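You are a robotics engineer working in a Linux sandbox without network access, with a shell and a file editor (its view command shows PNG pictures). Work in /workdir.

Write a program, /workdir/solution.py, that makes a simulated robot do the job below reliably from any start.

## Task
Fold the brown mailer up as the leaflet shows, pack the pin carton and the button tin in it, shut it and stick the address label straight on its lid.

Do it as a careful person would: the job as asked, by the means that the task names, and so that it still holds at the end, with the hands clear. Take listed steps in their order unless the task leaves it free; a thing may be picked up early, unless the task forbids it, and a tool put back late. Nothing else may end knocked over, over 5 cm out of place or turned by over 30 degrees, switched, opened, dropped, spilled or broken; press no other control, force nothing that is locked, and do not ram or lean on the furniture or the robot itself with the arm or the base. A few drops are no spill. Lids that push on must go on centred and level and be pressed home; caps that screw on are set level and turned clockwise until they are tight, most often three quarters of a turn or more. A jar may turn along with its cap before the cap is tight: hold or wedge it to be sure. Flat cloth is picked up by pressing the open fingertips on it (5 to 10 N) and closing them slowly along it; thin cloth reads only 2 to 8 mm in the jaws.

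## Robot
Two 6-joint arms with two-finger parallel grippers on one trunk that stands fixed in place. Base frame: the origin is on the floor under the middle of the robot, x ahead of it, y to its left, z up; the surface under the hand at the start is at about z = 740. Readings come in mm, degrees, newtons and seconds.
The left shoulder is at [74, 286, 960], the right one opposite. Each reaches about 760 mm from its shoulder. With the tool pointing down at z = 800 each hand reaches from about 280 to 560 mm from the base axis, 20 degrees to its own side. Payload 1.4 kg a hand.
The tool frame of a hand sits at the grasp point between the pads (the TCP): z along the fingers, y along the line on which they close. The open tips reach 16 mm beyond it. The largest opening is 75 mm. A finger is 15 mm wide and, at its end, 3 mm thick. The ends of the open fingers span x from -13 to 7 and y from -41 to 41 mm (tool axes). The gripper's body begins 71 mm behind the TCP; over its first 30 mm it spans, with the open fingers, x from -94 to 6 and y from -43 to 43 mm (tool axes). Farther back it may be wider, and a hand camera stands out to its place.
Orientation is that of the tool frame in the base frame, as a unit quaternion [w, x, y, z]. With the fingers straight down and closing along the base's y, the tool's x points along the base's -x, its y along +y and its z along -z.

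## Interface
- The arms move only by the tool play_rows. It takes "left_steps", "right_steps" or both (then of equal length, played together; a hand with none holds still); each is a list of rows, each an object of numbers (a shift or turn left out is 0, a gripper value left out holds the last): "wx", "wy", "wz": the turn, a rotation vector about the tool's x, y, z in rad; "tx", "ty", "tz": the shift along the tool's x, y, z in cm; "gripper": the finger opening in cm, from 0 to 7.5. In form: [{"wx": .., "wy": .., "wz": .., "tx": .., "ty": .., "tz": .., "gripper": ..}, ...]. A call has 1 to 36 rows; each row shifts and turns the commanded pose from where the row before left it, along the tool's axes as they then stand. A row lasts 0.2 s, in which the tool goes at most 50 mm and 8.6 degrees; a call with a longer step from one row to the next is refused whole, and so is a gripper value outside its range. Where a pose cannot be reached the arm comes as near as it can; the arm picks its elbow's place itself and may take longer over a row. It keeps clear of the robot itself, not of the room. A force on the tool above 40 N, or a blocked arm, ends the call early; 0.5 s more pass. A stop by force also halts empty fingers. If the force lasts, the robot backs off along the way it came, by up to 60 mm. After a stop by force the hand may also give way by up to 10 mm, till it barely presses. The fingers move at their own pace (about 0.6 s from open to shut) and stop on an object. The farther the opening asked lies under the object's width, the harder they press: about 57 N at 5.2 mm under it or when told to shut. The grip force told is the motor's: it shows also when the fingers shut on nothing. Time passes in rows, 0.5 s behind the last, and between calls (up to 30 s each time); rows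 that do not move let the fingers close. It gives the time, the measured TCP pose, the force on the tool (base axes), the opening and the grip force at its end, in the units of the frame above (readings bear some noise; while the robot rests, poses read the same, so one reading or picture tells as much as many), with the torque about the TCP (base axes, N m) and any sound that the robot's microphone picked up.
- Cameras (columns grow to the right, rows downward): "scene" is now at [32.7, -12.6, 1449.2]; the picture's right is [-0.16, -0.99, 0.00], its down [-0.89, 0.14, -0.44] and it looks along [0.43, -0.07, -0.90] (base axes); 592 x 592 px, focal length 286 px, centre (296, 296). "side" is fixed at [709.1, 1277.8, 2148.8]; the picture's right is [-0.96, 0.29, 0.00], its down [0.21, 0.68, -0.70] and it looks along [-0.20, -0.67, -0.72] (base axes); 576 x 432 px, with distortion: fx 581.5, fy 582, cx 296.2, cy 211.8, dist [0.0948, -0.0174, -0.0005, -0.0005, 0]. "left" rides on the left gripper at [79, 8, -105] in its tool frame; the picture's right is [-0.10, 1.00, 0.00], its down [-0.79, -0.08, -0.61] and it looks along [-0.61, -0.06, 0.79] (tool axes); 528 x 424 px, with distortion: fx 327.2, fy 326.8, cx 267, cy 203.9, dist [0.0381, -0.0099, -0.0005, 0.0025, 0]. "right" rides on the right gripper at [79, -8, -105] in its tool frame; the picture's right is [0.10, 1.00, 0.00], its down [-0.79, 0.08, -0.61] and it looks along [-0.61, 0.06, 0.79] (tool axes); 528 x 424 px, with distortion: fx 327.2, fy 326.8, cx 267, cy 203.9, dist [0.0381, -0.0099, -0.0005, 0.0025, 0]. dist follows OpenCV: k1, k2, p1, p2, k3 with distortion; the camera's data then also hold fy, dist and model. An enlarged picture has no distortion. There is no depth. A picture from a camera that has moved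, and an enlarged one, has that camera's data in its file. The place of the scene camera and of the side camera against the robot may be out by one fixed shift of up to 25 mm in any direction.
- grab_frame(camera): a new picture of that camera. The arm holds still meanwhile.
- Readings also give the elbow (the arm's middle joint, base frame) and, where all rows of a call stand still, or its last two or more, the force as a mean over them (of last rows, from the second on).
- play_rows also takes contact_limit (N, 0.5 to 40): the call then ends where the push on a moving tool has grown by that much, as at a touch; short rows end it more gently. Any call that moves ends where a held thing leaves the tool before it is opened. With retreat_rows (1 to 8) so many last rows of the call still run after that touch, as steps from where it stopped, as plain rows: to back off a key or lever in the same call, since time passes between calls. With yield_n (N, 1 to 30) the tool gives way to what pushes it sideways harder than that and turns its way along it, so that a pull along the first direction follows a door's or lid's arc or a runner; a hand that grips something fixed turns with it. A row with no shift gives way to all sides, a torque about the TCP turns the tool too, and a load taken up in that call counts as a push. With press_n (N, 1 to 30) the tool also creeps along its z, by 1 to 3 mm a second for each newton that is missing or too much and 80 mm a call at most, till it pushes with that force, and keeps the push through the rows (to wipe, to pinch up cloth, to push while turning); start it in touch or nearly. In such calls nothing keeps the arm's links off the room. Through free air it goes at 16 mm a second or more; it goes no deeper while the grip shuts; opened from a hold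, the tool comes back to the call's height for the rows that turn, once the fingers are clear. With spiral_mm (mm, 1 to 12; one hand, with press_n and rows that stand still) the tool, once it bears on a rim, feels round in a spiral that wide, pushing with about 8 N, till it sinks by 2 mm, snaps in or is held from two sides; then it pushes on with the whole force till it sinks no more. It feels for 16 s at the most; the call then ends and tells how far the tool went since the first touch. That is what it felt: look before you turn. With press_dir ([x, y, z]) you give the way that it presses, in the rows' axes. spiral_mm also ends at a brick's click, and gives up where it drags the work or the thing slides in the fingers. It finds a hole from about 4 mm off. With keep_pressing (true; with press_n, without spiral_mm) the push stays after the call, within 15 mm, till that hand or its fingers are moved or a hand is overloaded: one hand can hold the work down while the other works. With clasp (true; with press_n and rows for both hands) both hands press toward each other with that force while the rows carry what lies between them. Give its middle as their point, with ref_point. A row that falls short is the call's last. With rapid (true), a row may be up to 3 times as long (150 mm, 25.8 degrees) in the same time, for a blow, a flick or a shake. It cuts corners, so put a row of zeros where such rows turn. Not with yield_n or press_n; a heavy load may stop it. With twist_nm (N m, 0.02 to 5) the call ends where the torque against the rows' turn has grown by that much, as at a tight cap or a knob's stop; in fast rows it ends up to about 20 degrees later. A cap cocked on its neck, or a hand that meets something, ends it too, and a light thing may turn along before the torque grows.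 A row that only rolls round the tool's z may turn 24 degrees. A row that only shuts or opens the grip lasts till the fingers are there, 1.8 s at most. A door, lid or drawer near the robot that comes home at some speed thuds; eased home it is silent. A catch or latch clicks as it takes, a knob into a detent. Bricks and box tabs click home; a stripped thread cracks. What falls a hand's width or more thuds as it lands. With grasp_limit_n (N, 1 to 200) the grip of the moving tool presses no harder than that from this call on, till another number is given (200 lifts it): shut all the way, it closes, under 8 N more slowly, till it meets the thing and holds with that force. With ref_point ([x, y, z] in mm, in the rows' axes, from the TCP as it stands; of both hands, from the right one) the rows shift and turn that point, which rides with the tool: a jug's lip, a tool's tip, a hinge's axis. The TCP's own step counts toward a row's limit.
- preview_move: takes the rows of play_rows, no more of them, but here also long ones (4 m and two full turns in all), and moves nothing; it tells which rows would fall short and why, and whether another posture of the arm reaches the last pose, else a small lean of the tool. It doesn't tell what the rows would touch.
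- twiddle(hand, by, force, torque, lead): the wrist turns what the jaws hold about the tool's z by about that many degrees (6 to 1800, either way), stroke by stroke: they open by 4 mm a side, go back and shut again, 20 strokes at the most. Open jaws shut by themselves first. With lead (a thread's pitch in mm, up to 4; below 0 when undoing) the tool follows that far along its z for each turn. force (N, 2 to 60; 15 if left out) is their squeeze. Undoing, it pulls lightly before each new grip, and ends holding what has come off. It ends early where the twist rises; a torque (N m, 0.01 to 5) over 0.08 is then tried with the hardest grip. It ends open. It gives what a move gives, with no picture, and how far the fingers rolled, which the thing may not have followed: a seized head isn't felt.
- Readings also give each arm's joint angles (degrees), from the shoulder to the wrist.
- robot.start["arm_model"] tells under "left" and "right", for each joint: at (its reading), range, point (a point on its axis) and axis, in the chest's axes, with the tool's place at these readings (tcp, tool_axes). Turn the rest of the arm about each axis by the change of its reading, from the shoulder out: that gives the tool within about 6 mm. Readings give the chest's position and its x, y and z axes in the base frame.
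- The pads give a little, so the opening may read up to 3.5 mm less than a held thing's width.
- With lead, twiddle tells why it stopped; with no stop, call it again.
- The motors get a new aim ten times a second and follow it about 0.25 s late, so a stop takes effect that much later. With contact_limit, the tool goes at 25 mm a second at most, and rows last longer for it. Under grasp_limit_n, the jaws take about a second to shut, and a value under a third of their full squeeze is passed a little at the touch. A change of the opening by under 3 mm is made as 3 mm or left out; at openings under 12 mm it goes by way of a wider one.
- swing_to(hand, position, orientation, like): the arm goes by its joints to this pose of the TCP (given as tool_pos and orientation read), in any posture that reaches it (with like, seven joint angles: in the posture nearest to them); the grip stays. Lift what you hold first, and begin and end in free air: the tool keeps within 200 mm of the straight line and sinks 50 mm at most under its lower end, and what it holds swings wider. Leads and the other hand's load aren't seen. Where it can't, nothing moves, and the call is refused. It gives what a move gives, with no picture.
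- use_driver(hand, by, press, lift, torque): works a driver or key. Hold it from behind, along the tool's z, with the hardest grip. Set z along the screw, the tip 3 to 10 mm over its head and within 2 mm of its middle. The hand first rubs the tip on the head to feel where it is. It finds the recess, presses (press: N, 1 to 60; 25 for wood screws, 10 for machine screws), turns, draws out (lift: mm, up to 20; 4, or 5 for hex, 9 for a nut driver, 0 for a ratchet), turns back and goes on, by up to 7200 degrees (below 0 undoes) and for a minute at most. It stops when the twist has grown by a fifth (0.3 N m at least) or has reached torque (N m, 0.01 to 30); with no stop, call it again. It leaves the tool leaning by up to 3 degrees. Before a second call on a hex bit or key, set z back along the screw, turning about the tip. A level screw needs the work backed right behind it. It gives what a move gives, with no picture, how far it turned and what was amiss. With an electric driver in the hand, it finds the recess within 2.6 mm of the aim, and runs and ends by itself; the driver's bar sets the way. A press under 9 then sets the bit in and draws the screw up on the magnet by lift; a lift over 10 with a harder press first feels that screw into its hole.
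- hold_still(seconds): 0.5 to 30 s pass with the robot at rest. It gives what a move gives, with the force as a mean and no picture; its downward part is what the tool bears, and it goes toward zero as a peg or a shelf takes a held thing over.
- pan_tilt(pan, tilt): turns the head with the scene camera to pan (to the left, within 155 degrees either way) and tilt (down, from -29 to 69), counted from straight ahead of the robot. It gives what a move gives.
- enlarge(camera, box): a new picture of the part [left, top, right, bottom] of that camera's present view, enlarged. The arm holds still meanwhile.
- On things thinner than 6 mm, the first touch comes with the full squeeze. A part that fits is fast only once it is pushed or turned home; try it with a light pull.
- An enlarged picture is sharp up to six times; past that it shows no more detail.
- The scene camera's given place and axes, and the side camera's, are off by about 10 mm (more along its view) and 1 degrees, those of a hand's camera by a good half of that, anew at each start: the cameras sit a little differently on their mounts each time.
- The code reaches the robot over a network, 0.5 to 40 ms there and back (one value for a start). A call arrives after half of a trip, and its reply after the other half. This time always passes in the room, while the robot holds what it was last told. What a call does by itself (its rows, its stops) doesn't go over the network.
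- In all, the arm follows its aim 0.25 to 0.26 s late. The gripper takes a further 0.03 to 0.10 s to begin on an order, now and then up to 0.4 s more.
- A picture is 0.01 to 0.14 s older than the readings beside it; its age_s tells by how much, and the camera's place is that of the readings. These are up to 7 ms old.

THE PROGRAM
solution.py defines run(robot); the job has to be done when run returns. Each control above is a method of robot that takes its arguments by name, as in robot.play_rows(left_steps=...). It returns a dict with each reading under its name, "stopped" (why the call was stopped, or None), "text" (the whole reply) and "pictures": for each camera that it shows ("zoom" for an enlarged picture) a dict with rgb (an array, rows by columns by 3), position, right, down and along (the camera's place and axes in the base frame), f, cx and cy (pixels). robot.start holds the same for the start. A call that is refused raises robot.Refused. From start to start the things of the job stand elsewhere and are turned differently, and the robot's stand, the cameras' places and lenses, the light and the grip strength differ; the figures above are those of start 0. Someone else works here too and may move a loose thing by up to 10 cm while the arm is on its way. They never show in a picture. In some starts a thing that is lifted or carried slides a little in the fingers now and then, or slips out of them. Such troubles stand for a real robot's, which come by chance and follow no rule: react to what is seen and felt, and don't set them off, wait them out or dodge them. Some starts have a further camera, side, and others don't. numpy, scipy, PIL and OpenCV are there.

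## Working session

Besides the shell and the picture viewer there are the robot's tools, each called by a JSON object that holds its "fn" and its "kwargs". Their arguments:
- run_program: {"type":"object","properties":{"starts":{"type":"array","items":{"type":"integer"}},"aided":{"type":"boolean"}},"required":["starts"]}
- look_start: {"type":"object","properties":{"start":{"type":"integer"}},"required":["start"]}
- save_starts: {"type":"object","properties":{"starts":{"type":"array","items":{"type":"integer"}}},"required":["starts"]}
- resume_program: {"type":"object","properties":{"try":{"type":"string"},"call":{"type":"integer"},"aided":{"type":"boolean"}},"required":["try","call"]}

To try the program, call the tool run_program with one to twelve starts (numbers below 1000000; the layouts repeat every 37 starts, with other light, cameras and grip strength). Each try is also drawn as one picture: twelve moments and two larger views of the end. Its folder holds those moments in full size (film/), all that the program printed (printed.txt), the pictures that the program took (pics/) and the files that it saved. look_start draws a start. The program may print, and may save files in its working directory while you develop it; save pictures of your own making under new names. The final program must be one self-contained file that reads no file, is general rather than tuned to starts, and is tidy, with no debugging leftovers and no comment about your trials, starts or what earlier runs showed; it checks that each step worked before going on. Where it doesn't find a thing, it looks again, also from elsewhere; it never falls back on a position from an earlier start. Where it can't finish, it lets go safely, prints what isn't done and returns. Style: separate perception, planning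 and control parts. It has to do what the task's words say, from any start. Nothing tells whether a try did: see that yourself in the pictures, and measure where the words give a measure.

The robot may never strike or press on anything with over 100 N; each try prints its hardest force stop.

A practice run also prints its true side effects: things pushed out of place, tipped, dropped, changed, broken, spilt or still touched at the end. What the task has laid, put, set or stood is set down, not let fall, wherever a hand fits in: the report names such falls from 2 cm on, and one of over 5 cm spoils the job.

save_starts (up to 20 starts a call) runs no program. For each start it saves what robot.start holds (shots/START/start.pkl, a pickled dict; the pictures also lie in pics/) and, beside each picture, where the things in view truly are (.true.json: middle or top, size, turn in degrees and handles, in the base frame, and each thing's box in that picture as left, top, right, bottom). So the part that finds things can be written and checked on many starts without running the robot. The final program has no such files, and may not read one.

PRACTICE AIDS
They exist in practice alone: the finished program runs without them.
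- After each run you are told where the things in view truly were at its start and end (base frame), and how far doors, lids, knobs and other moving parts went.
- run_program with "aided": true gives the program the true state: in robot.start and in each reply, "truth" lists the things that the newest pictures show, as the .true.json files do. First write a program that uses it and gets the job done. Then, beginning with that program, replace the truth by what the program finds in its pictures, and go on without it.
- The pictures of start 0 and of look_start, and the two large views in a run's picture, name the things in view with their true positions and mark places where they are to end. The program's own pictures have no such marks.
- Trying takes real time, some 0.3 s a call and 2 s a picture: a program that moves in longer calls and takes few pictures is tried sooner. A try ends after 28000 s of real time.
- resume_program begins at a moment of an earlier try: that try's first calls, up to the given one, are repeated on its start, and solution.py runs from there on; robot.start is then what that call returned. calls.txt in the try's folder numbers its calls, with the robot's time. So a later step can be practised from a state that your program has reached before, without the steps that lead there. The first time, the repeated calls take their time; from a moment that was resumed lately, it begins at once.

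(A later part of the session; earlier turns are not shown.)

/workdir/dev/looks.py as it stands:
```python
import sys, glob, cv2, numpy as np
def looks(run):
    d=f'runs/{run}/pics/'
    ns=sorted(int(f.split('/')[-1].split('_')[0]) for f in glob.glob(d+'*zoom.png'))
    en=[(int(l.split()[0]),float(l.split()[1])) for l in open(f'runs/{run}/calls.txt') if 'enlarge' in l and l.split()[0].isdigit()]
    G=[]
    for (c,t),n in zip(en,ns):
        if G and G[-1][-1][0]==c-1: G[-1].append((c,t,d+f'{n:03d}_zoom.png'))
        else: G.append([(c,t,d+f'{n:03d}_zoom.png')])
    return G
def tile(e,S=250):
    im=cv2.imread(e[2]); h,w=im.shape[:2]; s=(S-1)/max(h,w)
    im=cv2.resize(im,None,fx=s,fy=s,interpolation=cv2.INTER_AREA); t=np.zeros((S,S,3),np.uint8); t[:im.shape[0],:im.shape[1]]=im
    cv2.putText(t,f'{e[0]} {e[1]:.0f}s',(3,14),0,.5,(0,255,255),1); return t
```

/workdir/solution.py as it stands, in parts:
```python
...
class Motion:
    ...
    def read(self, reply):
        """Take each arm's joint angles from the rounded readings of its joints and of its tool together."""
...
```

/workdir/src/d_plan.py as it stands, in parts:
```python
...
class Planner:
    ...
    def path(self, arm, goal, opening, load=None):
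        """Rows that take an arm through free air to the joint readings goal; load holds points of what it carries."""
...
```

```bash
cd /workdir && cat src/d_plan.py | sed -n 1,260p; sed -n 1,166p src/b_model.py
```

```text
# =========================================================================== planning: room and reach

Step = namedtuple("Step", "pose opening pace wait squeeze force foot exact shape",
                  defaults=(15, 0, 200, None, TIP, False, None))
Step.__doc__ = """A tool pose, reached at pace (mm a row) and kept for wait (s).

The tool exerts force with its point foot; shape is the mailer as it then is.
"""
Plan = namedtuple("Plan", "arm stroke helper hold")
Option = namedtuple("Option", "arm stroke balls held score")
Lead = namedtuple("Lead", "arm spot poses balls merit")


class Stroke:
    """What one hand does, against the mailer's base: it comes to the first step, works, and leaves."""

    def __init__(self, work, leave, footing=(), touches=(), merit=0):
        self.work, self.leave, self.touches, self.merit = work, leave, touches, merit
        self.steps = work + leave
        self.footing = np.reshape(footing, (-1, 3))
        self.poses = np.array([step.pose for step in self.steps])
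        self.openings = np.array([step.opening for step in self.steps], float)
        self.forces = np.array([0 if step.force is None else norm(step.force) for step in self.steps])

    @cached_property
    def swept(self):
        """Points above the table through which those corners of the mailer go that the stroke moves."""
        corners = np.array([step.shape.own_corners for step in self.work if step.shape] or [np.zeros((1, 3))])
        return corners[(corners[..., 2] > 20) & (norm(corners - corners[0]) > 10)]

    def room(self, balls, mailer):
        """Least room between an arm's balls at each step and those panels that they are not to touch."""
        shapes, least, touched = [step.shape or mailer for step in self.steps], 500, among(self.touches)
        for shape in set(shapes):
            room = shape.distances(balls[[each is shape for each in shapes]]) - Arm.RADII[:balls.shape[1]]
            room[touched | shape.flat, :, Arm.FINGERS] = least
            least = min(least, room.min())
        return least

    def folds_into(self, balls):
        """Whether the stroke takes a panel to where the other arm stands."""
        return any((step.shape.distances(balls) - Arm.RADII)[:, Arm.BEHIND_HAND].min() < 1 for step in self.work if step.shape)


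def roomy(strokes, mailer, least=2):
    """Those strokes in which the hand keeps clear of the mailer; more room is a merit."""
    kept = []
    for stroke in strokes:
        room = stroke.room(Arm.hand_balls(stroke.poses, stroke.openings), mailer)
        if room >= least:
            stroke.merit += 2 * min(room, 10) + min(room, 22)
            kept.append(stroke)
    return kept


def clearance(balls, solids):
    """For each row of an arm's balls, the room between them and the nearest solid."""
    return np.min([(solid.distance(balls) - Arm.RADII).min(1) for solid in solids], 0)


def apart(balls, others, part=Arm.WHOLE):
    """For each row of an arm's balls, the room between them and the other arm."""
    balls, others, radii = balls[..., part, :], others[..., part, :], Arm.RADII[part]
    squares = (balls ** 2).sum(-1)[..., None] + (others ** 2).sum(-1)[..., None, :] - 2 * balls @ others.swapaxes(-1, -2)
    return (np.sqrt(np.abs(squares)) - radii[:, None] - radii).min((-1, -2))


def height(balls, part):
    return (balls[:, part, 2] - Arm.RADII[part]).min(1) - TABLE


def sweep(arm, start, end, mm=40, degrees=7):
    """Rows of a straight move in joint space."""
    T = linkage(np.linspace(start, end, 21), arm.side)[0]
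    far, angle = gap(T[:-1], T[1:])
    count = int(max(1, np.ceil(20 * max(far.max() / mm, angle.max() / degrees))))
    return np.linspace(start, end, count + 1)[1:]


def akin(places, place, mm):
    """Which places of the mailer lie within so many mm of a place, and within a quarter as many degrees."""
    return (norm((places - place)[:, :2]) < mm) & (abs(wrap(places[:, 2] - place[2])) < mm / 4)


def open_route(lengths, is_open):
    """The legs of the shortest route from node 0 to node 1; only legs that come into question are tested."""
    tested = set()
    for _ in range(600):
        cost, before = dijkstra(lengths, indices=1, return_predecessors=True)
        if not np.isfinite(cost[0]):
            break
        legs = [(0, before[0])]
        while legs[-1][1] != 1:
            legs.append((legs[-1][1], before[legs[-1][1]]))
        for a, b in legs:
            if (a, b) not in tested and not is_open(a, b):
                lengths[a, b] = lengths[b, a] = 0
                break
            tested.add((a, b))
        else:
            return legs
    return None


class Planner:
    """Chooses hands, strokes, ways through free air, and places for the mailer."""

    HANDY = np.array([430, 0, -90])  # the place of the mailer that suits both hands best

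    def __init__(self, world, arms):
        self.world, self.arms = world, arms
        self.random = np.random.default_rng(0)
        self.busy = set()  # the arms that hold or press on something
        self.whim = 0  # how much merit may be given up for doing a thing in another way
        self.shunned = []  # places to which the hands have failed to slide the mailer

    def other(self, arm):
        return next(each for each in self.arms if each is not arm)

    def nearest(self, point):
        return min(self.arms, key=lambda arm: norm(arm.shoulder - point))

    def room(self, balls, spare=(), force=0):
        """Room of an arm's balls from the robot's body, from the arm itself and from the things beside the mailer.

        For each newton of force the arm is aimed a millimetre off, and the robot keeps that aim clear of its body.
        """
        things = [solid for name, solid in self.world.things.items() if name not in spare]
        own = norm(balls[:, Arm.HAND, None] - balls[:, None, Arm.UPPER]) - Arm.RADII[Arm.HAND, None] - 66
        return np.min([clearance(balls, things) - 6, clearance(balls, BODY) - 3 - force, own.min((1, 2))], 0)

    def path(self, arm, goal, opening, load=None):
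        """Rows that take an arm through free air to the joint readings goal; load holds points of what it carries."""
        others, mailer = self.other(arm).standing, self.world.mailer

        def room(rows):
            balls = arm.balls(rows, opening)
            rooms = [self.room(balls), apart(balls, others) - 10, height(balls, Arm.WHOLE)]
            if mailer:
                rooms.append(clearance(balls, [mailer]))
            if load is not None:
                carried = np.array([apply(T, load) for T in arm.pose_at(rows)])
                rooms += [solid.distance(carried).min(1) for solid in (mailer, *self.world.things.values())]
            return np.array(rooms), balls[:, 0]

        ends, tips = room(np.array([arm.aim, goal]))
        if ends[1, 1] < 0:
            raise Trouble(f"the {self.other(arm).hand} arm is in the way")

        def free(rows, least):
            left, tip = room(rows)
            return (left >= np.minimum(least, (ends[:, None] - 3 + 0.1 * norm(tip[:, None] - tips)).min(2))).all(0)

        if free(sweep(arm, arm.aim, goal, 15, 5), 25).all():
            return sweep(arm, arm.aim, goal)
        for least, count in ((25, 40), (18, 150), (10, 300)):
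            stations = self.stations(arm, goal, count)
            nodes = np.vstack([arm.aim, goal, stations[free(stations, least)]])
            lengths = norm((nodes[:, None] - nodes) * [3, 3, 3, 1.5, 1.5, 1]) ** 1.15 + 0.2
            route = open_route(lengths, lambda a, b: free(sweep(arm, nodes[a], nodes[b], 15, 5), least).all())
            if route:
                return np.vstack([sweep(arm, nodes[a], nodes[b]) for a, b in route])
        raise Trouble(f"no free way for the {arm.hand} arm")

    def stations(self, arm, goal, count):
        """Postures by way of which an arm may go to goal."""
        ends = np.array([arm.aim, goal])
        between_ends = arm.aim + self.random.uniform(0, 1, (count, 1)) * (goal - arm.aim)
        raised = frame(self.random.uniform([-130, -150, 0], [100, 150, 220], (count, 3))) @ arm.pose_at(between_ends)
        withdrawn = [frame(up * EZ) @ T @ frame(-back * EZ) for T in arm.pose_at(ends)
                     for up, back in ((40, 0), (100, 0), (180, 0), (0, 50), (0, 110), (70, 70))]
        rows, slack = arm.reach(np.vstack([raised, withdrawn]))
        nearby = (ends + self.random.normal(0, 0.25, (count // 2, 2, 6))).reshape(-1, 6)
        return np.vstack([rows[slack > 3], np.clip(nearby, LOW + 0.06, HIGH - 0.06), self.parked(arm)])

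    @staticmethod
    def way_out(arm):
        """Rows that draw a hand's fingers out the way they point or, if the arm cannot follow that, more upward."""
        ways = []
        for up, back in ((15, 65), (45, 45), (65, 15), (70, 0)):
            rows, slack = arm.reach(blend(arm.aimed, frame(up * EZ) @ arm.aimed @ frame(-back * EZ), np.arange(1, 8) / 7))
            ways.append(np.vstack([arm.aim, rows[:leading(slack > -1)]]))
        return max(ways, key=len)

    @staticmethod
    def parked(arm):
        return arm.reach(frame([250, 440 * arm.side, 1010], attitude(15 * arm.side)))[0]

    def outlooks(self, arm, point, attitudes, distances):
        """Those postures in free air from which an arm's camera sees a point, and the way from the point to the camera."""
        poses = np.array([looking_at(point, R, distance) for R in attitudes for distance in distances])
        rows, slack = arm.reach(poses)
        balls, mailer = arm.balls(rows, 75), self.world.mailer
        room = np.minimum(self.room(balls), height(balls, Arm.WHOLE) - 70)
        if mailer:
            room = np.minimum(room, clearance(balls, [mailer]))
        if self.other(arm) in self.busy:
            room = np.minimum(room, apart(balls, self.other(arm).standing) - 10)
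        free = (slack > 5) & (room > 35)
        return rows[free], (poses[free] @ arm.mount)[:, :3, 3] - point

    def vantage(self, arm, aside=0):
        """The posture in which an arm's camera overlooks the mailer from the arm's own side."""
        corners = self.world.mailer.corners if self.world.mailer else np.array([[450, 0, TABLE]])
        middle = (corners.min(0) + corners.max(0)) / 2 - np.ptp(corners[:, 2]) / 8 * EZ
        attitudes = [attitude(-arm.side * heading, pitch) for heading in range(0, 111, 10) for pitch in range(5, 46, 5)]
        for share in (0, 0.4, 1):
            target = middle + share * ([460, 120 * arm.side, TABLE] - middle)
            rows, ways = self.outlooks(arm, target, attitudes, (360, 410, 460, 510))
            if len(rows):
                return rows[norm(ways - turn(EZ, -arm.side * (65 + aside)) @ [-330, 0, 350]).argmin()]
        raise Trouble(f"the {arm.hand} camera cannot be brought to overlook the mailer")

    def close_looks(self, arm, point, distances):
        """Postures from which an arm's camera sees a point, and for each how many degrees it looks off the vertical."""
        attitudes = [attitude(bearing(point - arm.shoulder) + heading, pitch, roll)
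                     for heading, pitch, roll in product(range(-100, 101, 20), range(-36, 37, 12), range(-30, 31, 15))]
        rows, ways = self.outlooks(arm, point, attitudes, distances)
        if not len(rows):
            raise Trouble(f"the {arm.hand} camera cannot be brought to look closely")
        return rows, np.degrees(np.arccos(unit(ways)[:, 2]))

    def looks_down(self, arm, point, distances):
        """Two unlike postures from which an arm's camera sees a point from nearly straight above."""
        rows, slants = self.close_looks(arm, point, distances)
        first = rows[(slants + 4 * norm(rows - arm.aim)).argmin()]
        return first, rows[(slants - 12 * norm(rows - first)).argmin()]

    def round_trip(self, arm, point, count):
        """Postures as unlike each other as may be, from which an arm's camera sees a point."""
        rows, slants = self.close_looks(arm, point, (280, 380))
        chosen, rows = [rows[slants.argmin()]], rows[slants < 56]
        while len(chosen) < count:
            chosen.append(rows[norm(rows[:, None] - chosen).min(1).argmax()])
        trip, chosen = [chosen[0]], chosen[1:] + [self.vantage(arm)]
        while chosen:
            trip.append(chosen.pop(norm(chosen - trip[-1]).argmin()))
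        return trip

    @staticmethod
    def slack(arm, stroke, bases):
        """Degrees that an arm keeps from its limits in a stroke, for each frame of the mailer's base."""
        rows, slack = arm.reach(bases[:, None] @ stroke.poses, exact=False)
        jumps = np.abs(np.diff(rows, axis=1)).max((1, 2)) > 1.3
        return np.where(jumps, -1, slack.min(1))

    def try_stroke(self, arm, stroke, base, margin, spare=()):
        """The arm's balls through a stroke, or None if it would run into something."""
        if (self.world.on_table(apply(base, stroke.footing)) < 8 + margin).any():
            return None
        solids = BODY + [solid for name, solid in self.world.things.items() if name not in ITEMS]
        if any((solid.distance(apply(base, stroke.swept)) < 10).any() for solid in solids):
            return None
        balls = arm.balls(arm.reach(base @ stroke.poses, exact=False)[0], stroke.openings)
        if self.room(balls, spare, stroke.forces).min() < 6 + margin or height(balls, Arm.BEHIND_FINGERS).min() < 3:
            return None
        if height(balls, Arm.WHOLE).min() < -5:
            return None


# =========================================================================== the things of the job

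TABLE = 740.0
TABLE_FRICTION = 0.62
CARD = 2.8
CREASE_SPRING = 0.0115  # N mm for each degree and each mm of a crease's length
ITEM_HEIGHT = 17.0
ITEMS = {"pin carton": (90, 52), "button tin": (80, 50)}
LABEL = (60, 85)
FEEDER_HEIGHT = 75.0


def mirrored(half):
    return half + [(-x, y) for x, y in reversed(half)]


def blank_panels():
    """The flat blank, x to its right and y to its back: name -> (parent, point on the crease, outward, outline)."""
    panels = {
        "base": (None, (0, 0), (0, 1), mirrored([(93.3, -54), (93.3, 54)])),
        "front": ("base", (0, -54), (0, -1),
                  mirrored([(3, -101), (8, -104), (11, -111.6), (89.9, -111.6), (89.9, -54)])),
        "back": ("base", (0, 54), (0, 1), mirrored([(89.9, 54), (89.9, 112)])),
        "lid": ("back", (0, 112), (0, 1), mirrored([(82.3, 112), (82.3, 216.6)])),
        "tuck": ("lid", (0, 216.6), (0, 1),
                 mirrored([(77.5, 216.6), (77.5, 247), (75.7, 256), (70.5, 263.5), (63, 267.5), (55, 268.7)])),
    }
    ear = [(89.9, 57.6), (137, 57.6), (140.3, 61), (140.3, 95), (115, 108.7), (89.9, 110.2)]
    for letter, s in (("R", 1), ("L", -1)):
        sided = {
            "outer": ("base", (93.3, 0), [(93.3, -55.6), (151.2, -55.6), (151.2, 55.6), (93.3, 55.6)]),
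            "top": ("outer" + letter, (151.2, 0), [(151.2, -51.5), (158.1, -51.3), (158.1, 51.3), (151.2, 51.5)]),
            "inner": ("top" + letter, (158.1, 0), [(158.1, -51.3), (215.2, -49), (215.2, 49), (158.1, 51.3)]),
            "back_ear": ("back", (89.9, 83), ear),
            "front_ear": ("front", (89.9, -83), [(x, -y) for x, y in reversed(ear)]),
            "wing": ("lid", (82.3, 164), [(82.3, 115.5), (92, 117.1), (100, 121.1), (108, 127.3), (118, 138.6),
                                          (131.4, 158), (131.4, 193.3), (82.3, 210.6)]),
        }
        for name, (parent, (x, y), outline) in sided.items():
            panels[name + letter] = (parent, (s * x, y), (s, 0), [(s * a, b) for a, b in outline][::s])
    return {name: (parent, np.r_[point, 0.0], np.r_[outward, 0.0], np.c_[outline, np.zeros(len(outline))])
            for name, (parent, point, outward, outline) in panels.items()}


PANELS = blank_panels()
HULLS = {name: outline[cv2.convexHull(outline[:, :2].astype(np.float32), returnPoints=False).ravel()]
         for name, (_, _, _, outline) in PANELS.items()}
BOUNDS = np.stack([np.pad(bounds(hull), ((12 - len(hull), 0), (0, 0)), "edge") for hull in HULLS.values()], 1)


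def among(names):
    """For each panel, whether it is one of the names."""
    return np.array([name in names for name in PANELS])


def hanging_on(name):
    """A panel and all that turn with it."""
    return [name] + [each for child in PANELS if PANELS[child][0] == name for each in hanging_on(child)]


def crease_length(name):
    _, _, outward, outline = PANELS[name]
    return np.ptp(outline @ np.cross(outward, EZ))


def side_panels(letter):
    return [name + letter for name in ("outer", "top", "inner", "front_ear", "back_ear")]


def side_at_home(letter):
    """The folds that a side fixes once its tabs are in their slots."""
    return dict(zip(side_panels(letter), (90, 82, 98, 90, 90)), front=90, back=90)


class Mailer:
    """Where the mailer lies (x, y, yaw) and how far each crease is folded (degrees).

    Beside the creases, heel is how far the base is tipped to its right, and rear how far to its back.
    """

    def __init__(self, place, **folds):
        self.place = np.array(place, float)
        self.folds = {**dict.fromkeys([*PANELS, "heel", "rear"], 0.0), **folds}
        self.base = level_frame(self.place, TABLE + CARD / 2)
        self.known = {"base": about(93.3 * np.sign(self["heel"]) * EX, EY, self["heel"]) @ about(54 * EY, -EX, self["rear"])}

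    def __getitem__(self, name):
        return self.folds[name]

    def but(self, place=None, **folds):
        return Mailer(self.place if place is None else place, **{**self.folds, **folds})

    def towards(self, other, count):
        """Shapes that lead in equal steps to another one."""
        return [self.but(**{name: self[name] + (other[name] - self[name]) * (i + 1) / count for name in self.folds})
                for i in range(count)]

    def offset(self, other):
        """How far at most the base's corners lie from those of another mailer."""
        return norm(apply(self.base, HULLS["base"]) - apply(other.base, HULLS["base"])).max()

    def slope(self, name):
        """Degrees between a panel and the table."""
        return np.degrees(np.arccos(np.clip(self.folded(name)[2, 2], -1, 1)))

    def folded(self, name):
        """Frame that takes a panel's points from the flat blank to where they are against the base."""
        if name not in self.known:
            parent, point, outward, _ = PANELS[name]
            self.known[name] = self.folded(parent) @ about(point, [outward[1], -outward[0], 0], self[name])
        return self.known[name]

    def crease(self, name):
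        """Frame on a panel's crease, against the base: x along it, y where the panel lies unfolded, z inward."""
        parent, point, outward, _ = PANELS[name]
        return self.folded(parent) @ frame(point, np.c_[[outward[1], -outward[0], 0], outward, EZ])

    @cached_property
    def frames(self):
        return np.array([self.folded(name) for name in PANELS])

    @cached_property
    def planes(self):
        return np.einsum("kpi,pij->kpj", BOUNDS, np.linalg.inv(self.frames))

    @cached_property
    def own_corners(self):
        return np.vstack([apply(self.folded(name), hull) for name, hull in HULLS.items()])

    @property
    def corners(self):
        return apply(self.base, self.own_corners)

    @cached_property
    def flat(self):
        """For each panel, whether it lies on the table."""
        return np.array([abs(hull @ T[2, :3] + T[2, 3]).max() < 8 for T, hull in zip(self.frames, HULLS.values())])

    def distances(self, points):
        """For each panel, how far points that are given against the base lie from it."""
        return outside(self.planes, CARD, points)

    def distance(self, points):
        return self.distances(apply(inverse(self.base), points)).min(0)

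    def side_is_home(self, letter):
        return self["outer" + letter] > 80 and self["top" + letter] + self["inner" + letter] > 168

    def holds(self, item):
        corners = apply(inverse(self.base) @ item.T, item.outline)
        return (np.abs(corners) < [90, 58, 45]).all()


class World:
    """What is known of the table and of the things on it."""

    def __init__(self):
        self.mailer = self.label = None
        self.things = {"leaflet": Prism(frame([800, 0, 890]), rectangle(340, 900), 300)}
        self.edge = np.array([1, 0, -330.0])

    def on_table(self, points):
        """How far points lie behind the table's near edge."""
        return points[..., :2] @ self.edge[:2] + self.edge[2]
```

```bash
cd /workdir && sed -n '340,368p' runs/154_start195/calls.txt | cut -c1-260; ls runs/154_start195 runs/155_start195; cat runs/155_start195/printed.txt | head -40; python3 - <<'E'
import sys; sys.path.insert(0,'dev')
from looks import *
G=looks('154_start195')
es=[e for g in G for e in g if 335<=e[0]<=372]
print([e[:2] for e in es])
T=[tile(e,370) for e in es][:16]
while len(T)%4: T.append(T[0]*0)
cv2.imwrite('/tmp/m.png',np.vstack([np.hstack(T[i:i+4]) for i in range(0,len(T),4)]))
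E
```

```text
340 925.4 s enlarge
341 928.0 s play_rows
342 928.9 s play_rows
343 929.9 s play_rows
344 930.8 s play_rows
345 932.5 s play_rows
346 937.5 s play_rows
347 939.7 s play_rows
348 942.0 s play_rows
349 947.1 s play_rows
350 951.7 s play_rows
351 951.7 s enlarge
352 951.8 s enlarge
353 951.8 s enlarge
354 951.9 s enlarge
355 960.4 s play_rows
356 960.4 s enlarge
357 960.4 s enlarge
358 964.5 s play_rows
359 969.9 s play_rows
360 972.2 s play_rows
361 973.2 s play_rows
362 978.0 s play_rows
363 982.7 s play_rows
364 986.3 s play_rows
365 989.4 s play_rows
366 994.3 s play_rows
367 999.7 s play_rows
368 999.7 s enlarge
runs/154_start195:
calls.txt
film
film.png
pics
printed.txt
solution.py

runs/155_start195:
calls.txt
film
film.png
m_left.png
m_right.png
m_scene.png
m_side.png
pics
printed.txt
solution.py
z_scene.png
z_side.png
[('left_tool_pos', [485.9, 37.8, 777.6]), ('left_orientation', [0.028, 0.222, 0.827, -0.515]), ('left_ft_force', [8.1, 0.9, 1.4]), ('left_gripper_width', 0.0), ('left_finger_force', 0.2), ('left_joint angles', [15.0, 73.0, 0.0, 53.2, 47.8, 28.1, -11.3]), ('right_tool_pos', [374.3, -98.9, 757.6]), ('right_orientation', [0.082, -0.693, 0.704, 0.131]), ('right_ft_force', [-1.3, -1.5, 7.1]), ('right_gripper_width', 0.0), ('right_finger_force', 43.7), ('right_joint angles', [30.7, 37.9, 0.0, 106.9, 29.6, 73.1, -57.6]), ("left joints allow a turn about the tool's z of", [110.0, -130.0])] stopped in row 2 (left hand): the force on the tool passed its limit at 45 N (the readings are from after the stop); the commanded pose is now the measured one
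[(335, 909.3), (336, 909.3), (339, 925.3), (340, 925.4), (351, 951.7), (352, 951.8), (353, 951.8), (354, 951.9), (356, 960.4), (357, 960.4), (368, 999.7), (369, 999.8), (370, 999.8), (371, 999.9)]
```

View /tmp/m.png

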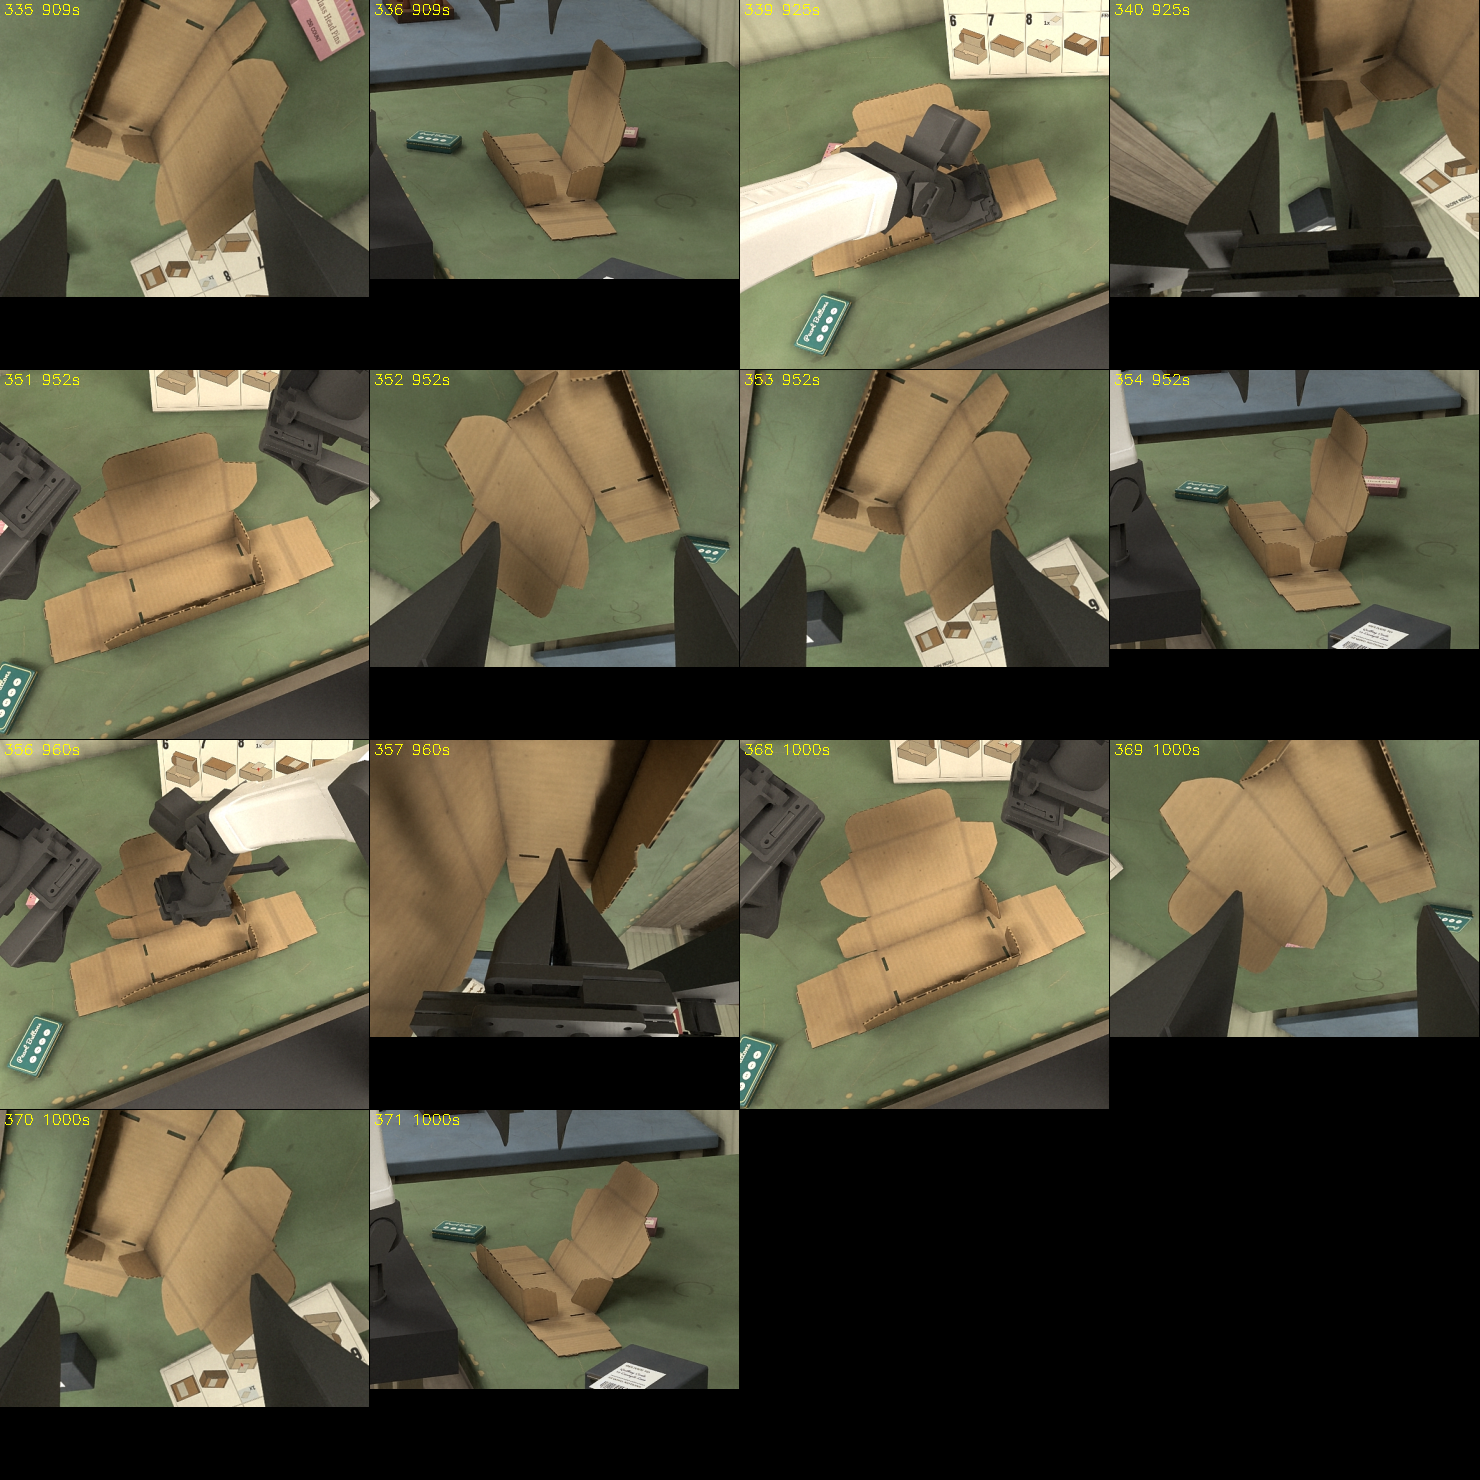

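```bash
cd /workdir && sed -n 260,453p src/d_plan.py; sed -n 1,178p src/c_track.py
```

```text
            return None
        return balls if stroke.room(apply(inverse(base), balls), self.world.mailer) >= 1 else None

    def choose(self, strokes, holds, bases, margin=0, spare=(), arms=None):
        """The first of the bases at which one of the strokes can be done, and the best plan for it there.

        The other hand does one of the holds meanwhile, unless that is None.
        """
        def ranked(options, arms=None):
            pairs = list(product(arms or self.arms, options))
            slack = np.array([self.slack(arm, stroke, bases) for arm, stroke in pairs]).reshape(-1, len(bases))
            merit = np.array([stroke.merit + self.random.uniform(0, self.whim) for _, stroke in pairs])[:, None]
            return pairs, np.where(slack > 2.5 + margin / 4, np.minimum(slack, 20) + merit, -np.inf)

        def fitting(pairs, scores, base):
            for i in np.argsort(-scores)[:np.isfinite(scores).sum()]:
                balls = self.try_stroke(*pairs[i], base, margin, spare)
                if balls is not None:
                    yield Option(*pairs[i], balls, balls[len(pairs[i][1].work) - 1], scores[i])

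        if not strokes or holds == []:
            return None, None
        pairs, scores = ranked(strokes, arms)
        indices = np.flatnonzero(np.isfinite(scores).any(0))
        bases, scores = bases[indices], scores[:, indices]
        helping, help_scores = ranked(holds) if holds and len(bases) else (None, None)
        for k, base in enumerate(bases):
            workers = list(islice(fitting(pairs, scores[:, k], base), 24 if holds else 1))
            if workers and not holds:
                return indices[k], Plan(workers[0].arm, workers[0].stroke, None, None)
            helpers = workers and [each for each in fitting(helping, help_scores[:, k], base)
                                   if not workers[0].stroke.folds_into(apply(inverse(base), each.held))]
            plan = helpers and self.team(workers, helpers, 18 + margin / 2)
            if plan:
                return indices[k], plan
        return None, None

    @staticmethod
    def team(workers, helpers, least):
        """The best plan in which a working and a holding arm keep at least so far apart."""
        best, most = None, -np.inf
        held = np.array([each.held for each in helpers])[:, None]
        for worker in workers:
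            others = np.flatnonzero([each.arm is not worker.arm for each in helpers])
            for i, rough in zip(others, apart(worker.balls[::2], held[others], Arm.FEW).min(1)):
                score = worker.score + helpers[i].score
                if rough > least and score + min(rough, 40) > most:
                    room = apart(worker.balls, held[i]).min()
                    if room > least and score + min(room, 40) > most:
                        best, most = Plan(*worker[:2], *helpers[i][:2]), score + min(room, 40)
        return best

    def here(self, strokes, holds=None, **options):
        return self.choose(strokes, holds, self.world.mailer.base[None], **options)[1]

    def slides(self):
        """Places to which the mailer can be slid, what it costs to get there, and the place before each."""
        mailer = self.world.mailer
        axes = [np.arange(250, 620, 20), np.arange(-320, 380, 20), np.arange(0, 360, 10.0)]
        places = np.stack(np.meshgrid(*axes, indexing="ij"), -1)
        index = np.arange(places.size // 3).reshape(places.shape[:3])
        places = places.reshape(-1, 3)
        start = (norm((places - mailer.place)[:, :2]) + abs(wrap(places[:, 2] - mailer.place[2]))).argmin()

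        cell, corner = 4, np.array([-100, -800, 0])
        floor = np.stack(np.meshgrid(np.arange(300), np.arange(400), 0, indexing="ij"), -1)[:, :, 0] * cell + corner
        floor = floor + (TABLE + 5) * EZ
        free = np.min([solid.distance(floor) for solid in self.world.things.values()] + [norm(floor[..., :2]) - 60], 0)
        rim = np.vstack([apply(mailer.folded(name), np.vstack([hull, along_outline(hull, 30, 10)[0]]))
                         for name, hull in HULLS.items()])
        turned = rim @ turn(EZ, axes[2]).transpose(0, 2, 1)
        spots = (places[::len(axes[2]), None, None, :2] + turned[..., :2]).reshape(len(places), -1, 2)
        cells = np.clip(np.round((spots - corner[:2]) / cell).astype(int), 0, [299, 399])
        room = free[cells[..., 0], cells[..., 1]].min(1)
        room = np.minimum(room, np.where(rim[:, 2] > 25, spots[..., 0] - 165, 500).min(1))
        support = np.minimum(self.world.on_table(places), self.world.on_table(spots.mean(1))) - 35
        room = np.minimum(room, support)
        for place in self.shunned:
            room = np.minimum(room, np.where(akin(places, place, 45), 4, 500))
        toll = 1 + (np.maximum(30 - room, 0) / 8) ** 2 + 20 * np.maximum(4 - room, 0)

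        sources, targets, costs = [], [], []
        for dx, dy, dyaw in product((-1, 0, 1), repeat=3):
            a = index[max(0, -dx):len(axes[0]) - max(0, dx), max(0, -dy):len(axes[1]) - max(0, dy)].ravel()
            b = np.roll(index, (-dx, -dy, -dyaw), (0, 1, 2)).ravel()[a]
            sources.append(a), targets.append(b)
            costs.append(norm(np.array([20 * dx, 20 * dy, 20 * dyaw])) * (toll[a] + toll[b]) / 2)
        graph = coo_matrix((np.concatenate(costs), (np.concatenate(sources), np.concatenate(targets))))
        cost, before = dijkstra(graph.tocsr(), indices=start, return_predecessors=True)
        corners = level_frame(places, 0)[:, :2] @ np.c_[HULLS["base"], np.ones(4)].T
        steady = self.world.on_table(corners.transpose(0, 2, 1)).min(1) > 0
        return places, np.where(steady & (room > 10), cost, np.inf), before

    def route(self, strokes, holds=None, away=0, **options):
        """Places through which the mailer is slid, at least so far away, to where one of the strokes can be done."""
        places, cost, before = self.slides()
        cost = cost + 2 * np.hypot(norm(places[:, :2] - self.HANDY[:2]), 6 * wrap(places[:, 2] - self.HANDY[2]))
        cost[akin(places, self.world.mailer.place, away)] = np.inf
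        order = np.argsort(cost)[:min(3000, np.isfinite(cost).sum())]
        for margin, first in product((12, 4), range(0, len(order), 200)):
            chunk = order[first:first + 200]
            found, _ = self.choose(strokes, holds, level_frame(places[chunk], TABLE + CARD / 2), margin, **options)
            if found is not None:
                nodes = [chunk[found]]
                while before[nodes[-1]] >= 0:
                    nodes.append(before[nodes[-1]])
                route = np.vstack([self.world.mailer.place, places[nodes[-2::-1] or nodes]])
                route[:, 2] = np.unwrap(route[:, 2], period=360)
                route[1:-1] = (route[:-2] + 2 * route[1:-1] + route[2:]) / 4
                return route
        return None

    def leads(self, arm, bases):
        """Ways in which a hand's shut fingertips can stay on a spot of the mailer while that goes through some frames.

        Fingers that are pushed at the wrong slant dig in like a chisel, so they have to yield upward all the way.
        """
        (mailer, spots), leads, back = firm_spots(self.world.mailer), [], np.linalg.inv(bases)[:, None]
        for spot, aside, pitch, roll in product(spots, (0, -35, 35, -70, 70), (7, 21, 34), (0, -22, 22)):
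            points = bases[:, :3] @ np.r_[spot, 1]
            poses = tool_at(points, attitude(bearing(points - arm.shoulder) + aside, pitch, roll), lowest_corner(pitch))
            rows, slack = arm.reach(poses, exact=False)
            softness = arm.softness(rows, unit(np.gradient(points, axis=0)))
            count = leading((self.world.on_table(points) > 20) & (slack > 6) & (softness > 0.33))
            for above in (frame(4 * EZ) @ poses, hovering(poses)):
                if count > 1:
                    lifted, slack = arm.reach(above[:count], exact=False)
                    balls = arm.balls(lifted, 0)
                    against = (back[:count, :, :3, :3] @ balls[..., None])[..., 0] + back[:count, :, :3, 3]
                    free = (mailer.distances(against) - Arm.RADII)[~mailer.flat].min((0, 2), initial=50) > 8
                    free &= (self.room(balls, force=12) > 8) & (height(balls, Arm.BEHIND_FINGERS) > 30)
                    count = leading(free & (slack > 6))
            if count > 1:
                merit = min(softness[:count].min(), 1) + self.random.uniform(0, self.whim / 5)
                leads.append(Lead(arm, spot, poses[:count], arm.balls(rows[:count], 0), merit))
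        return leads

    def tow(self, route):
        """How one hand leads the mailer as far as it can along a route, and where that ends."""
        bases, best, score = level_frame(route, TABLE + CARD / 2), (None, None), 2
        for arm, grip in product(self.arms, handles(self.world.mailer, np.ptp(route[:, 2]))):
            slack = self.slack(arm, grip, bases)
            count = leading([self.try_stroke(arm, grip, base, 0) is not None for base in bases[:leading(slack > 3)]])
            if count > 1 and count + min(slack[:count].min(), 20) / 40 > score:
                score = count + min(slack[:count].min(), 20) / 40
                best = Plan(arm, towing(grip, inverse(bases[0]) @ bases[:count]), None, None), route[count - 1]
        return best

    def drag(self, route):
        """How both hands slide the mailer as far as they can along a route, as a stroke for each, and where that ends."""
        def worth(pair, count):
            return count + min(norm(pair[0].spot - pair[1].spot), 300) / 80 + pair[0].merit + pair[1].merit

        bases, best, score = level_frame(route, TABLE + CARD / 2), None, 0
        pairs = [(pair, min(len(lead.poses) for lead in pair)) for pair in product(*(self.leads(arm, bases) for arm in self.arms))
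                 if norm(pair[0].spot - pair[1].spot) > 115]
        for pair, most in sorted(pairs, key=lambda each: -worth(*each)):
            if worth(pair, most) + 0.5 <= score:
                break
            room = apart(pair[0].balls[:most], pair[1].balls[:most])
            count = leading(room > 35 + self.whim)
            if count > 1 and worth(pair, count) + min(room[:count].min() / 200, 0.5) > score:
                best, score = (pair, count), worth(pair, count) + min(room[:count].min() / 200, 0.5)
        if best is None:
            return None, None
        pair, count = best
        return {lead.arm: dragging(inverse(bases[0]) @ lead.poses[:count]) for lead in pair}, route[count - 1]

    def fetch(self, name):
        """A plan that slides an item to where it is easier to pick up, and the shift that it makes."""
        world, item = self.world, self.world.things[name]
        arm = self.nearest(item.T[:3, 3])
        rim = apply(item.T, np.vstack([item.outline, along_outline(item.outline, 20)[0]]))

        def room(shift):
            points = rim + shift
            rooms = [solid.distance(points).min() for each, solid in world.things.items() if each != name]
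            return min(rooms + [world.mailer.distance(points).min(), world.on_table(points.mean(0)) - 10])

        def cost(shift):
            far = norm((item.T[:3, 3] + shift - arm.shoulder)[:2])
            return abs(far - 390) + 0.3 * norm(shift) + 2 * max(0, 50 - room(shift))

        shifts = [length * turn(EZ, angle)[:, 0] for length in (40, 80, 120, 160) for angle in range(0, 360, 20)]
        for shift in sorted(shifts, key=cost):
            if all(room(shift * share) > min(12, room(0 * shift) - 1) for share in np.linspace(0.1, 1, 10)):
                strokes = item_slides(world.mailer, item, shift)
                for stroke in strokes:
                    rows = arm.reach(world.mailer.base @ stroke.poses, exact=False)[0]
                    stroke.merit = 60 * min(arm.softness(rows, np.tile(unit(shift), (len(rows), 1))).min(), 0.8)
                plan = self.here(strokes, spare=[name], arms=[arm])
                if plan:
                    return plan, shift
        raise Trouble(f"the {name} is out of reach")


# =========================================================================== perception: following the mailer's shape

def evidence_at(view, pixels, outward, bare):
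    """From 0 to 1, how clearly a view shows edges that face outward at some pixels."""
    way = np.rint(bearing(outward) / 22.5).astype(int)
    u, v = np.moveaxis(np.clip((pixels + 0.5) / 2, 0, np.subtract(view.evidence.shape[1::-1], 1)).astype(int), -1, 0)
    return view.evidence[v, u, np.where(bare, way % 16, 16 + way % 8)]


def edge_scores(view, edges):
    """How much each edge point speaks for a shape, or against it."""
    return edges.length * (evidence_at(view, edges.pixels, edges.outward, edges.bare) - np.where(edges.bare, 0.55, 0.4))


def support(views, mailer):
    frames = panel_frames(mailer)
    return sum(edge_scores(view, visible_edges(view, frames)).sum() for view in views)


def shares_seen(views, mailer):
    """For each panel with all that hangs on it, about what share of the edges the views show where they should."""
    sums = 0
    for view in views:
        edges = visible_edges(view, panel_frames(mailer))
        shown = evidence_at(view, edges.pixels, edges.outward, edges.bare)
        sums += [shown * edges.length, edges.length] @ BLANK.hanging[edges.panel]
    return dict(zip(PANELS, sums[0] / (sums[1] + 2)))


def place_by_edges(views, mailer, mm=20, degrees=8):
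    """The place near by at which the edges of the mailer, without its tall back, fit best, and their score."""
    places = places_around(mailer.place, mm, degrees, 11, 9)
    moves, scores = level_frame(places, TABLE + CARD / 2) @ inverse(mailer.base), 0
    for view in views:
        edges = visible_edges(view, panel_frames(mailer))
        low = ~among(hanging_on("back"))[edges.panel]
        pixels = view.project(edges.points[low] @ moves[:, :3, :3].transpose(0, 2, 1) + moves[:, None, :3, 3])
        scores += view.pick(view.free, pixels) * (evidence_at(view, pixels, edges.outward[low], edges.bare[low]) - 0.3) @ (
            edges.length[low] * np.where(edges.bare[low], 1, 0.5))
    return scores.max(), mailer.but(places[scores.argmax()])


def fit_shape(views, mailer, spreads, reaches):
    """Adjust place and folds, and slightly the views' cameras, to the edges; spreads tells how unsure each fold is."""
    count, centre = 3 + len(PANELS), mailer.base[:3, 3]
    firmness = np.r_[30, 30, 10, [spreads.get(name, 1e-3) for name in PANELS],
                     np.tile([0.005] * 3 + [1.5] * 3, len(views))] ** -2.0
    moved = np.zeros(len(firmness))
    for reach in reaches:
        frames, rows = panel_frames(mailer), []
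        hinges = mailer.base @ np.array([mailer.crease(name) if parent else np.eye(4) for name, (parent, *_) in PANELS.items()])
        for index, view in enumerate(views):
            edges = visible_edges(view, frames)
            misses, directions, sure = measure_edges(view, edges, reach)
            twists = twist_rates(edges.points, directions, centre)
            folds = twists @ np.c_[hinges[:, :3, 0], np.cross(hinges[:, :3, 3] - centre, hinges[:, :3, 0])].T
            rows.append(np.c_[misses, sure * (edges.bare | (reach < 5)), twists[:, 3:5], np.radians(twists[:, 2]),
                              np.radians(folds) * BLANK.hanging[edges.panel], np.kron(np.eye(len(views))[index], twists)])
        rows, step = np.vstack(rows), 0 * moved
        misses, sure, rates = rows[:, 0], rows[:, 1], rows[:, 2:]
        for _ in range(4):
            weighted = rates.T * 0.4 * sure / (1 + ((misses - rates @ step) / (reach / 4)) ** 2)
            step = np.linalg.solve(weighted @ rates + np.diag(firmness), weighted @ misses - firmness * moved)
        moved += step
        mailer = mailer.but(mailer.place + step[:3], **{name: mailer[name] + more for name, more in zip(PANELS, step[3:])})
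        for view, six in zip(views, step[count:].reshape(-1, 6)):
            view.T = inverse(twist_about(centre, six)) @ view.T
    return mailer


def alternatives(mailer, last, name):
    """Other folds that a panel may have, with those of the panels next to it where they go together."""
    letter = name[-1]
    if name == "back":
        tipped = [dict(back=angle, rear=angle, lid=0) for angle in range(6, 40, 2) if last["back"] < 45]
        return [dict(back=angle, rear=0, lid=0) for angle in np.arange(0, 100, 1.5)] + tipped
    if name.startswith("outer"):
        curls = {(shape["top" + letter], shape["inner" + letter]) for shape in (mailer, last) if not shape.side_is_home(letter)}
        curls |= {(45, 20), (45, 45), (45, 65)} if max(mailer[name], last[name]) > 70 else set()
        unshut = [dict(zip(side_panels(letter), (angle, *curl))) for angle in range(0, 92, 2) for curl in curls]
        return unshut + [side_at_home(letter)]
    if name.startswith("inner"):
        tops = {(curl, min(share * curl, 82)) for curl in range(0, 184, 5) for share in (0.35, 0.8)}
        return [{"top" + letter: top, name: curl - top} for curl, top in tops]
    if name == "lid":
        tucked = [dict(lid=angle, tuck=min(106, 88 + 0.7 * (92 - angle))) for angle in range(62, 94, 2) if last["tuck"] > 40]
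        return [dict(lid=angle, tuck=min(last["tuck"], 85)) for angle in range(-4, 94, 2)] + tucked
    angles = range(0, 104, 3) if name == "front" else range(-45 if "ear" in name else -15, 121, 5)
    return [{name: angle} for angle in angles]


def relocate(views, *shapes):
    """The first of some shapes, at the place within about a hand's length of its own at which the views show the mailer."""
    guesses = [shapes[0]] + [locate(views, shape, 120, 0)[0] for shape in shapes]
    return shapes[0].but(max((place_by_edges(views, guess) for guess in guesses), key=lambda each: each[0])[1].place)


def displaced(views, mailer):
    """The mailer at another place if the views clearly show that it has been moved, else as it is."""
    before = support(views, mailer)
    moved = fit_shape(views, relocate(views, mailer), {}, (4, 3))
    clear = support(views, moved) > before + 40 and shares_seen(views, moved)["base"] > 0.62
    return moved if clear and moved.offset(mailer) > 4 else mailer


def track(views, last, expected):
    """The mailer as the views show it, given how it was at the last look and should be now, and the share of it that is seen."""
    def likelihood(shape):
        angles = np.array([[each[name] for name in PANELS] for each in (shape, last, expected)])
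        return support(views, shape) - np.minimum(abs(angles[0] - np.median(angles, 0)) / 4, 4).sum()

    def locked():
        sides = [side_at_home(letter) for letter in "LR" if expected.side_is_home(letter) and mailer["outer" + letter] > 80]
        return {name: angle for side in sides for name, angle in side.items()}

    def doubtful(name):
        by_the_trunk = apply(mailer.base @ mailer.folded(name), HULLS[name])[:, 0].min() < 210
        return not (by_the_trunk and mailer[name] < 4) and shares_seen(views, mailer)[name] < 0.8

    tilts = {0} | {shape["back"] for shape in (expected, last) if 10 < shape["back"] < 45}
    guesses = [relocate(views, *(shape.but(rear=tilt, back=tilt or shape["back"]) for shape in (expected, last)))
               for tilt in tilts]
    mailer = max(guesses, key=likelihood).but(**{name: 0 for name in PANELS if abs(expected[name]) < 4})
    worked = [name for name in PANELS if abs(last[name] - expected[name]) > 8]
    for reaches in ((4, 3), (3, 2, 2)):
        for name in (name for name in PANELS if name[:3] not in ("bas", "top")):
            hidden = name in locked() and not name.startswith("outer")
            if not hidden and (name in worked or doubtful(name)):
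                mailer = max([mailer] + [mailer.but(**folds) for folds in alternatives(mailer, last, name)], key=likelihood)
        spreads = {name: 1 if mailer[name] == 0 else 5 for name in PANELS if name != "base" and name not in locked()}
        mailer, worked = fit_shape(views, mailer.but(**locked()), spreads, reaches), []
    return mailer, shares_seen(views, mailer)["base"]


# =========================================================================== perception: things under and in the hand

def likeness(view, name):
    """For each pixel, from -1 to 1, how much it looks like a thing rather than like its surroundings."""
    own = looks_like(view, name)[1]
    if name in ITEMS:
        return np.where(own, 1, 0.3 - 1.3 * np.maximum(view.table, view.card))
    return 2.0 * cv2.morphologyEx(own.astype(np.uint8), cv2.MORPH_CLOSE, np.ones((7, 7))) - 1


def row_sums(view, image):
    return np.cumsum(np.pad((image * view.free)[1:-1, 1:-1], 1), 1, float)


def sum_within(view, sums, corners):
    """Sum of an image, given by its row_sums, over what a convex solid covers of a view; it is taken round the outline."""
    hull = cv2.convexHull(view.project(corners).astype(np.float32))[:, 0]
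    steps = (np.roll(hull, -1, 0) - hull) / 40
    pixels = hull + (np.arange(40)[:, None, None] + 0.5) * steps - [0.5, 0]
    return (map_coordinates(sums, pixels.T[::-1], order=1, mode="nearest").T * steps[:, 1]).sum()


def fit_thing(views, name, T, spreads):
    """The frame near T at which the views show a thing, and the share of its outline that it fills there.

    spreads tells how unsure T is: degrees about its axes, then mm along them.
    """
    outline, half = rectangle(*ITEMS.get(name, LABEL)), (name in ITEMS) * ITEM_HEIGHT / 2 * EZ
    corners, spreads = np.vstack([outline - half, outline + half]), np.r_[np.radians(spreads[:3]), spreads[3:]]
    freedoms = np.diag(spreads)[spreads > 0]
    likenesses, areas = [row_sums(view, likeness(view, name)) for view in views], [row_sums(view, 1) for view in views]

    def total(images, values):
        points = apply(T @ small_frame(values @ freedoms), corners)
        return sum(sum_within(view, sums, points) * (view.depth(T[:3, 3]) / view.f) ** 2 for view, sums in zip(views, images))

    values = np.zeros(len(freedoms))
    for size in (1, -0.3):
        simplex = values + size * np.eye(len(values) + 1)[:, 1:]
        values = minimize(lambda each: 12 * each @ each - total(likenesses, each), values, method="Nelder-Mead",
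                          options=dict(initial_simplex=simplex, xatol=0.01, fatol=0.5)).x
    return T @ small_frame(values @ freedoms), (1 + total(likenesses, values) / (total(areas, values) + 100)) / 2
```

```bash
cd /workdir && ls dev runs/155_start195/pics; cat runs/155_start195/solution.py | tail -20; python3 - <<'E'
import sys, json; sys.path.insert(0,'dev')
from looks import *
G=looks('154_start195')
e=[e for g in G for e in g if e[0]==354][0]
print(e, open(e[2].replace('.png','.json')).read())
import glob
for f in sorted(glob.glob('runs/155_start195/pics/*zoom.json')): print(f, open(f).read())
E
```

```text
dev:
ed.py
ends.py
flat.py
h.py
lib.py
lk.py
looks.py
maps.py
mont.py
off.py
sec.py
ti.sh
tr.sh
trk.py

runs/155_start195/pics:
413_scene.json
413_scene.png
414_side.json
414_side.png
415_left.json
415_left.png
416_right.json
416_right.png
417_scene.json
417_scene.png
418_zoom.json
418_zoom.png
419_side.json
419_side.png
420_zoom.json
420_zoom.png
import cv2
def run(robot):
    r=robot.start
    print([ (k,r[k]) for k in r if 'tool_pos' in k or 'orientation' in k or 'force' in k or 'width' in k or 'joint' in k], r['stopped'])
    for c in ('scene','side','left','right'):
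        r=robot.grab_frame(camera=c); cv2.imwrite(f'm_{c}.png',r['pictures'][c]['rgb'][...,::-1])
    import numpy as np
    for c in ('scene','side'):
        p=robot.grab_frame(camera=c)['pictures'][c]; d=np.array([400,-70,840])-p['position']; z=d@p['along']
        u,v=p['cx']+p['f']*(d@p['right'])/z,p['cy']+p['f']*(d@p['down'])/z; h=p['f']*260/z
        cv2.imwrite(f'z_{c}.png',robot.enlarge(camera=c,box=[int(u-h),int(v-h),int(u+h),int(v+h)])['pictures']['zoom']['rgb'][...,::-1])
(354, 951.9, 'runs/154_start195/pics/403_zoom.png') {"position": [-226.5, -2238.5, 1695.0], "right": [0.9611, -0.2762, 0.0], "down": [-0.0966, -0.3362, -0.9368], "along": [0.2588, 0.9004, -0.3498], "f": 2437.4, "cx": 257.3, "cy": 191.6, "age_s": 0.032}
runs/155_start195/pics/418_zoom.json {"position": [43.9, -32.5, 1463.4], "right": [-0.3405, -0.9403, 0.0], "down": [-0.7663, 0.2775, -0.5794], "along": [0.5448, -0.1973, -0.815], "f": 808.6, "cx": 394.7, "cy": 207.5, "age_s": 0.049}
runs/155_start195/pics/420_zoom.json {"position": [-226.5, -2238.5, 1695.0], "right": [0.9611, -0.2762, 0.0], "down": [-0.0966, -0.3362, -0.9368], "along": [0.2588, 0.9004, -0.3498], "f": 2012.4, "cx": 286.9, "cy": 209.9, "age_s": 0.039}
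```

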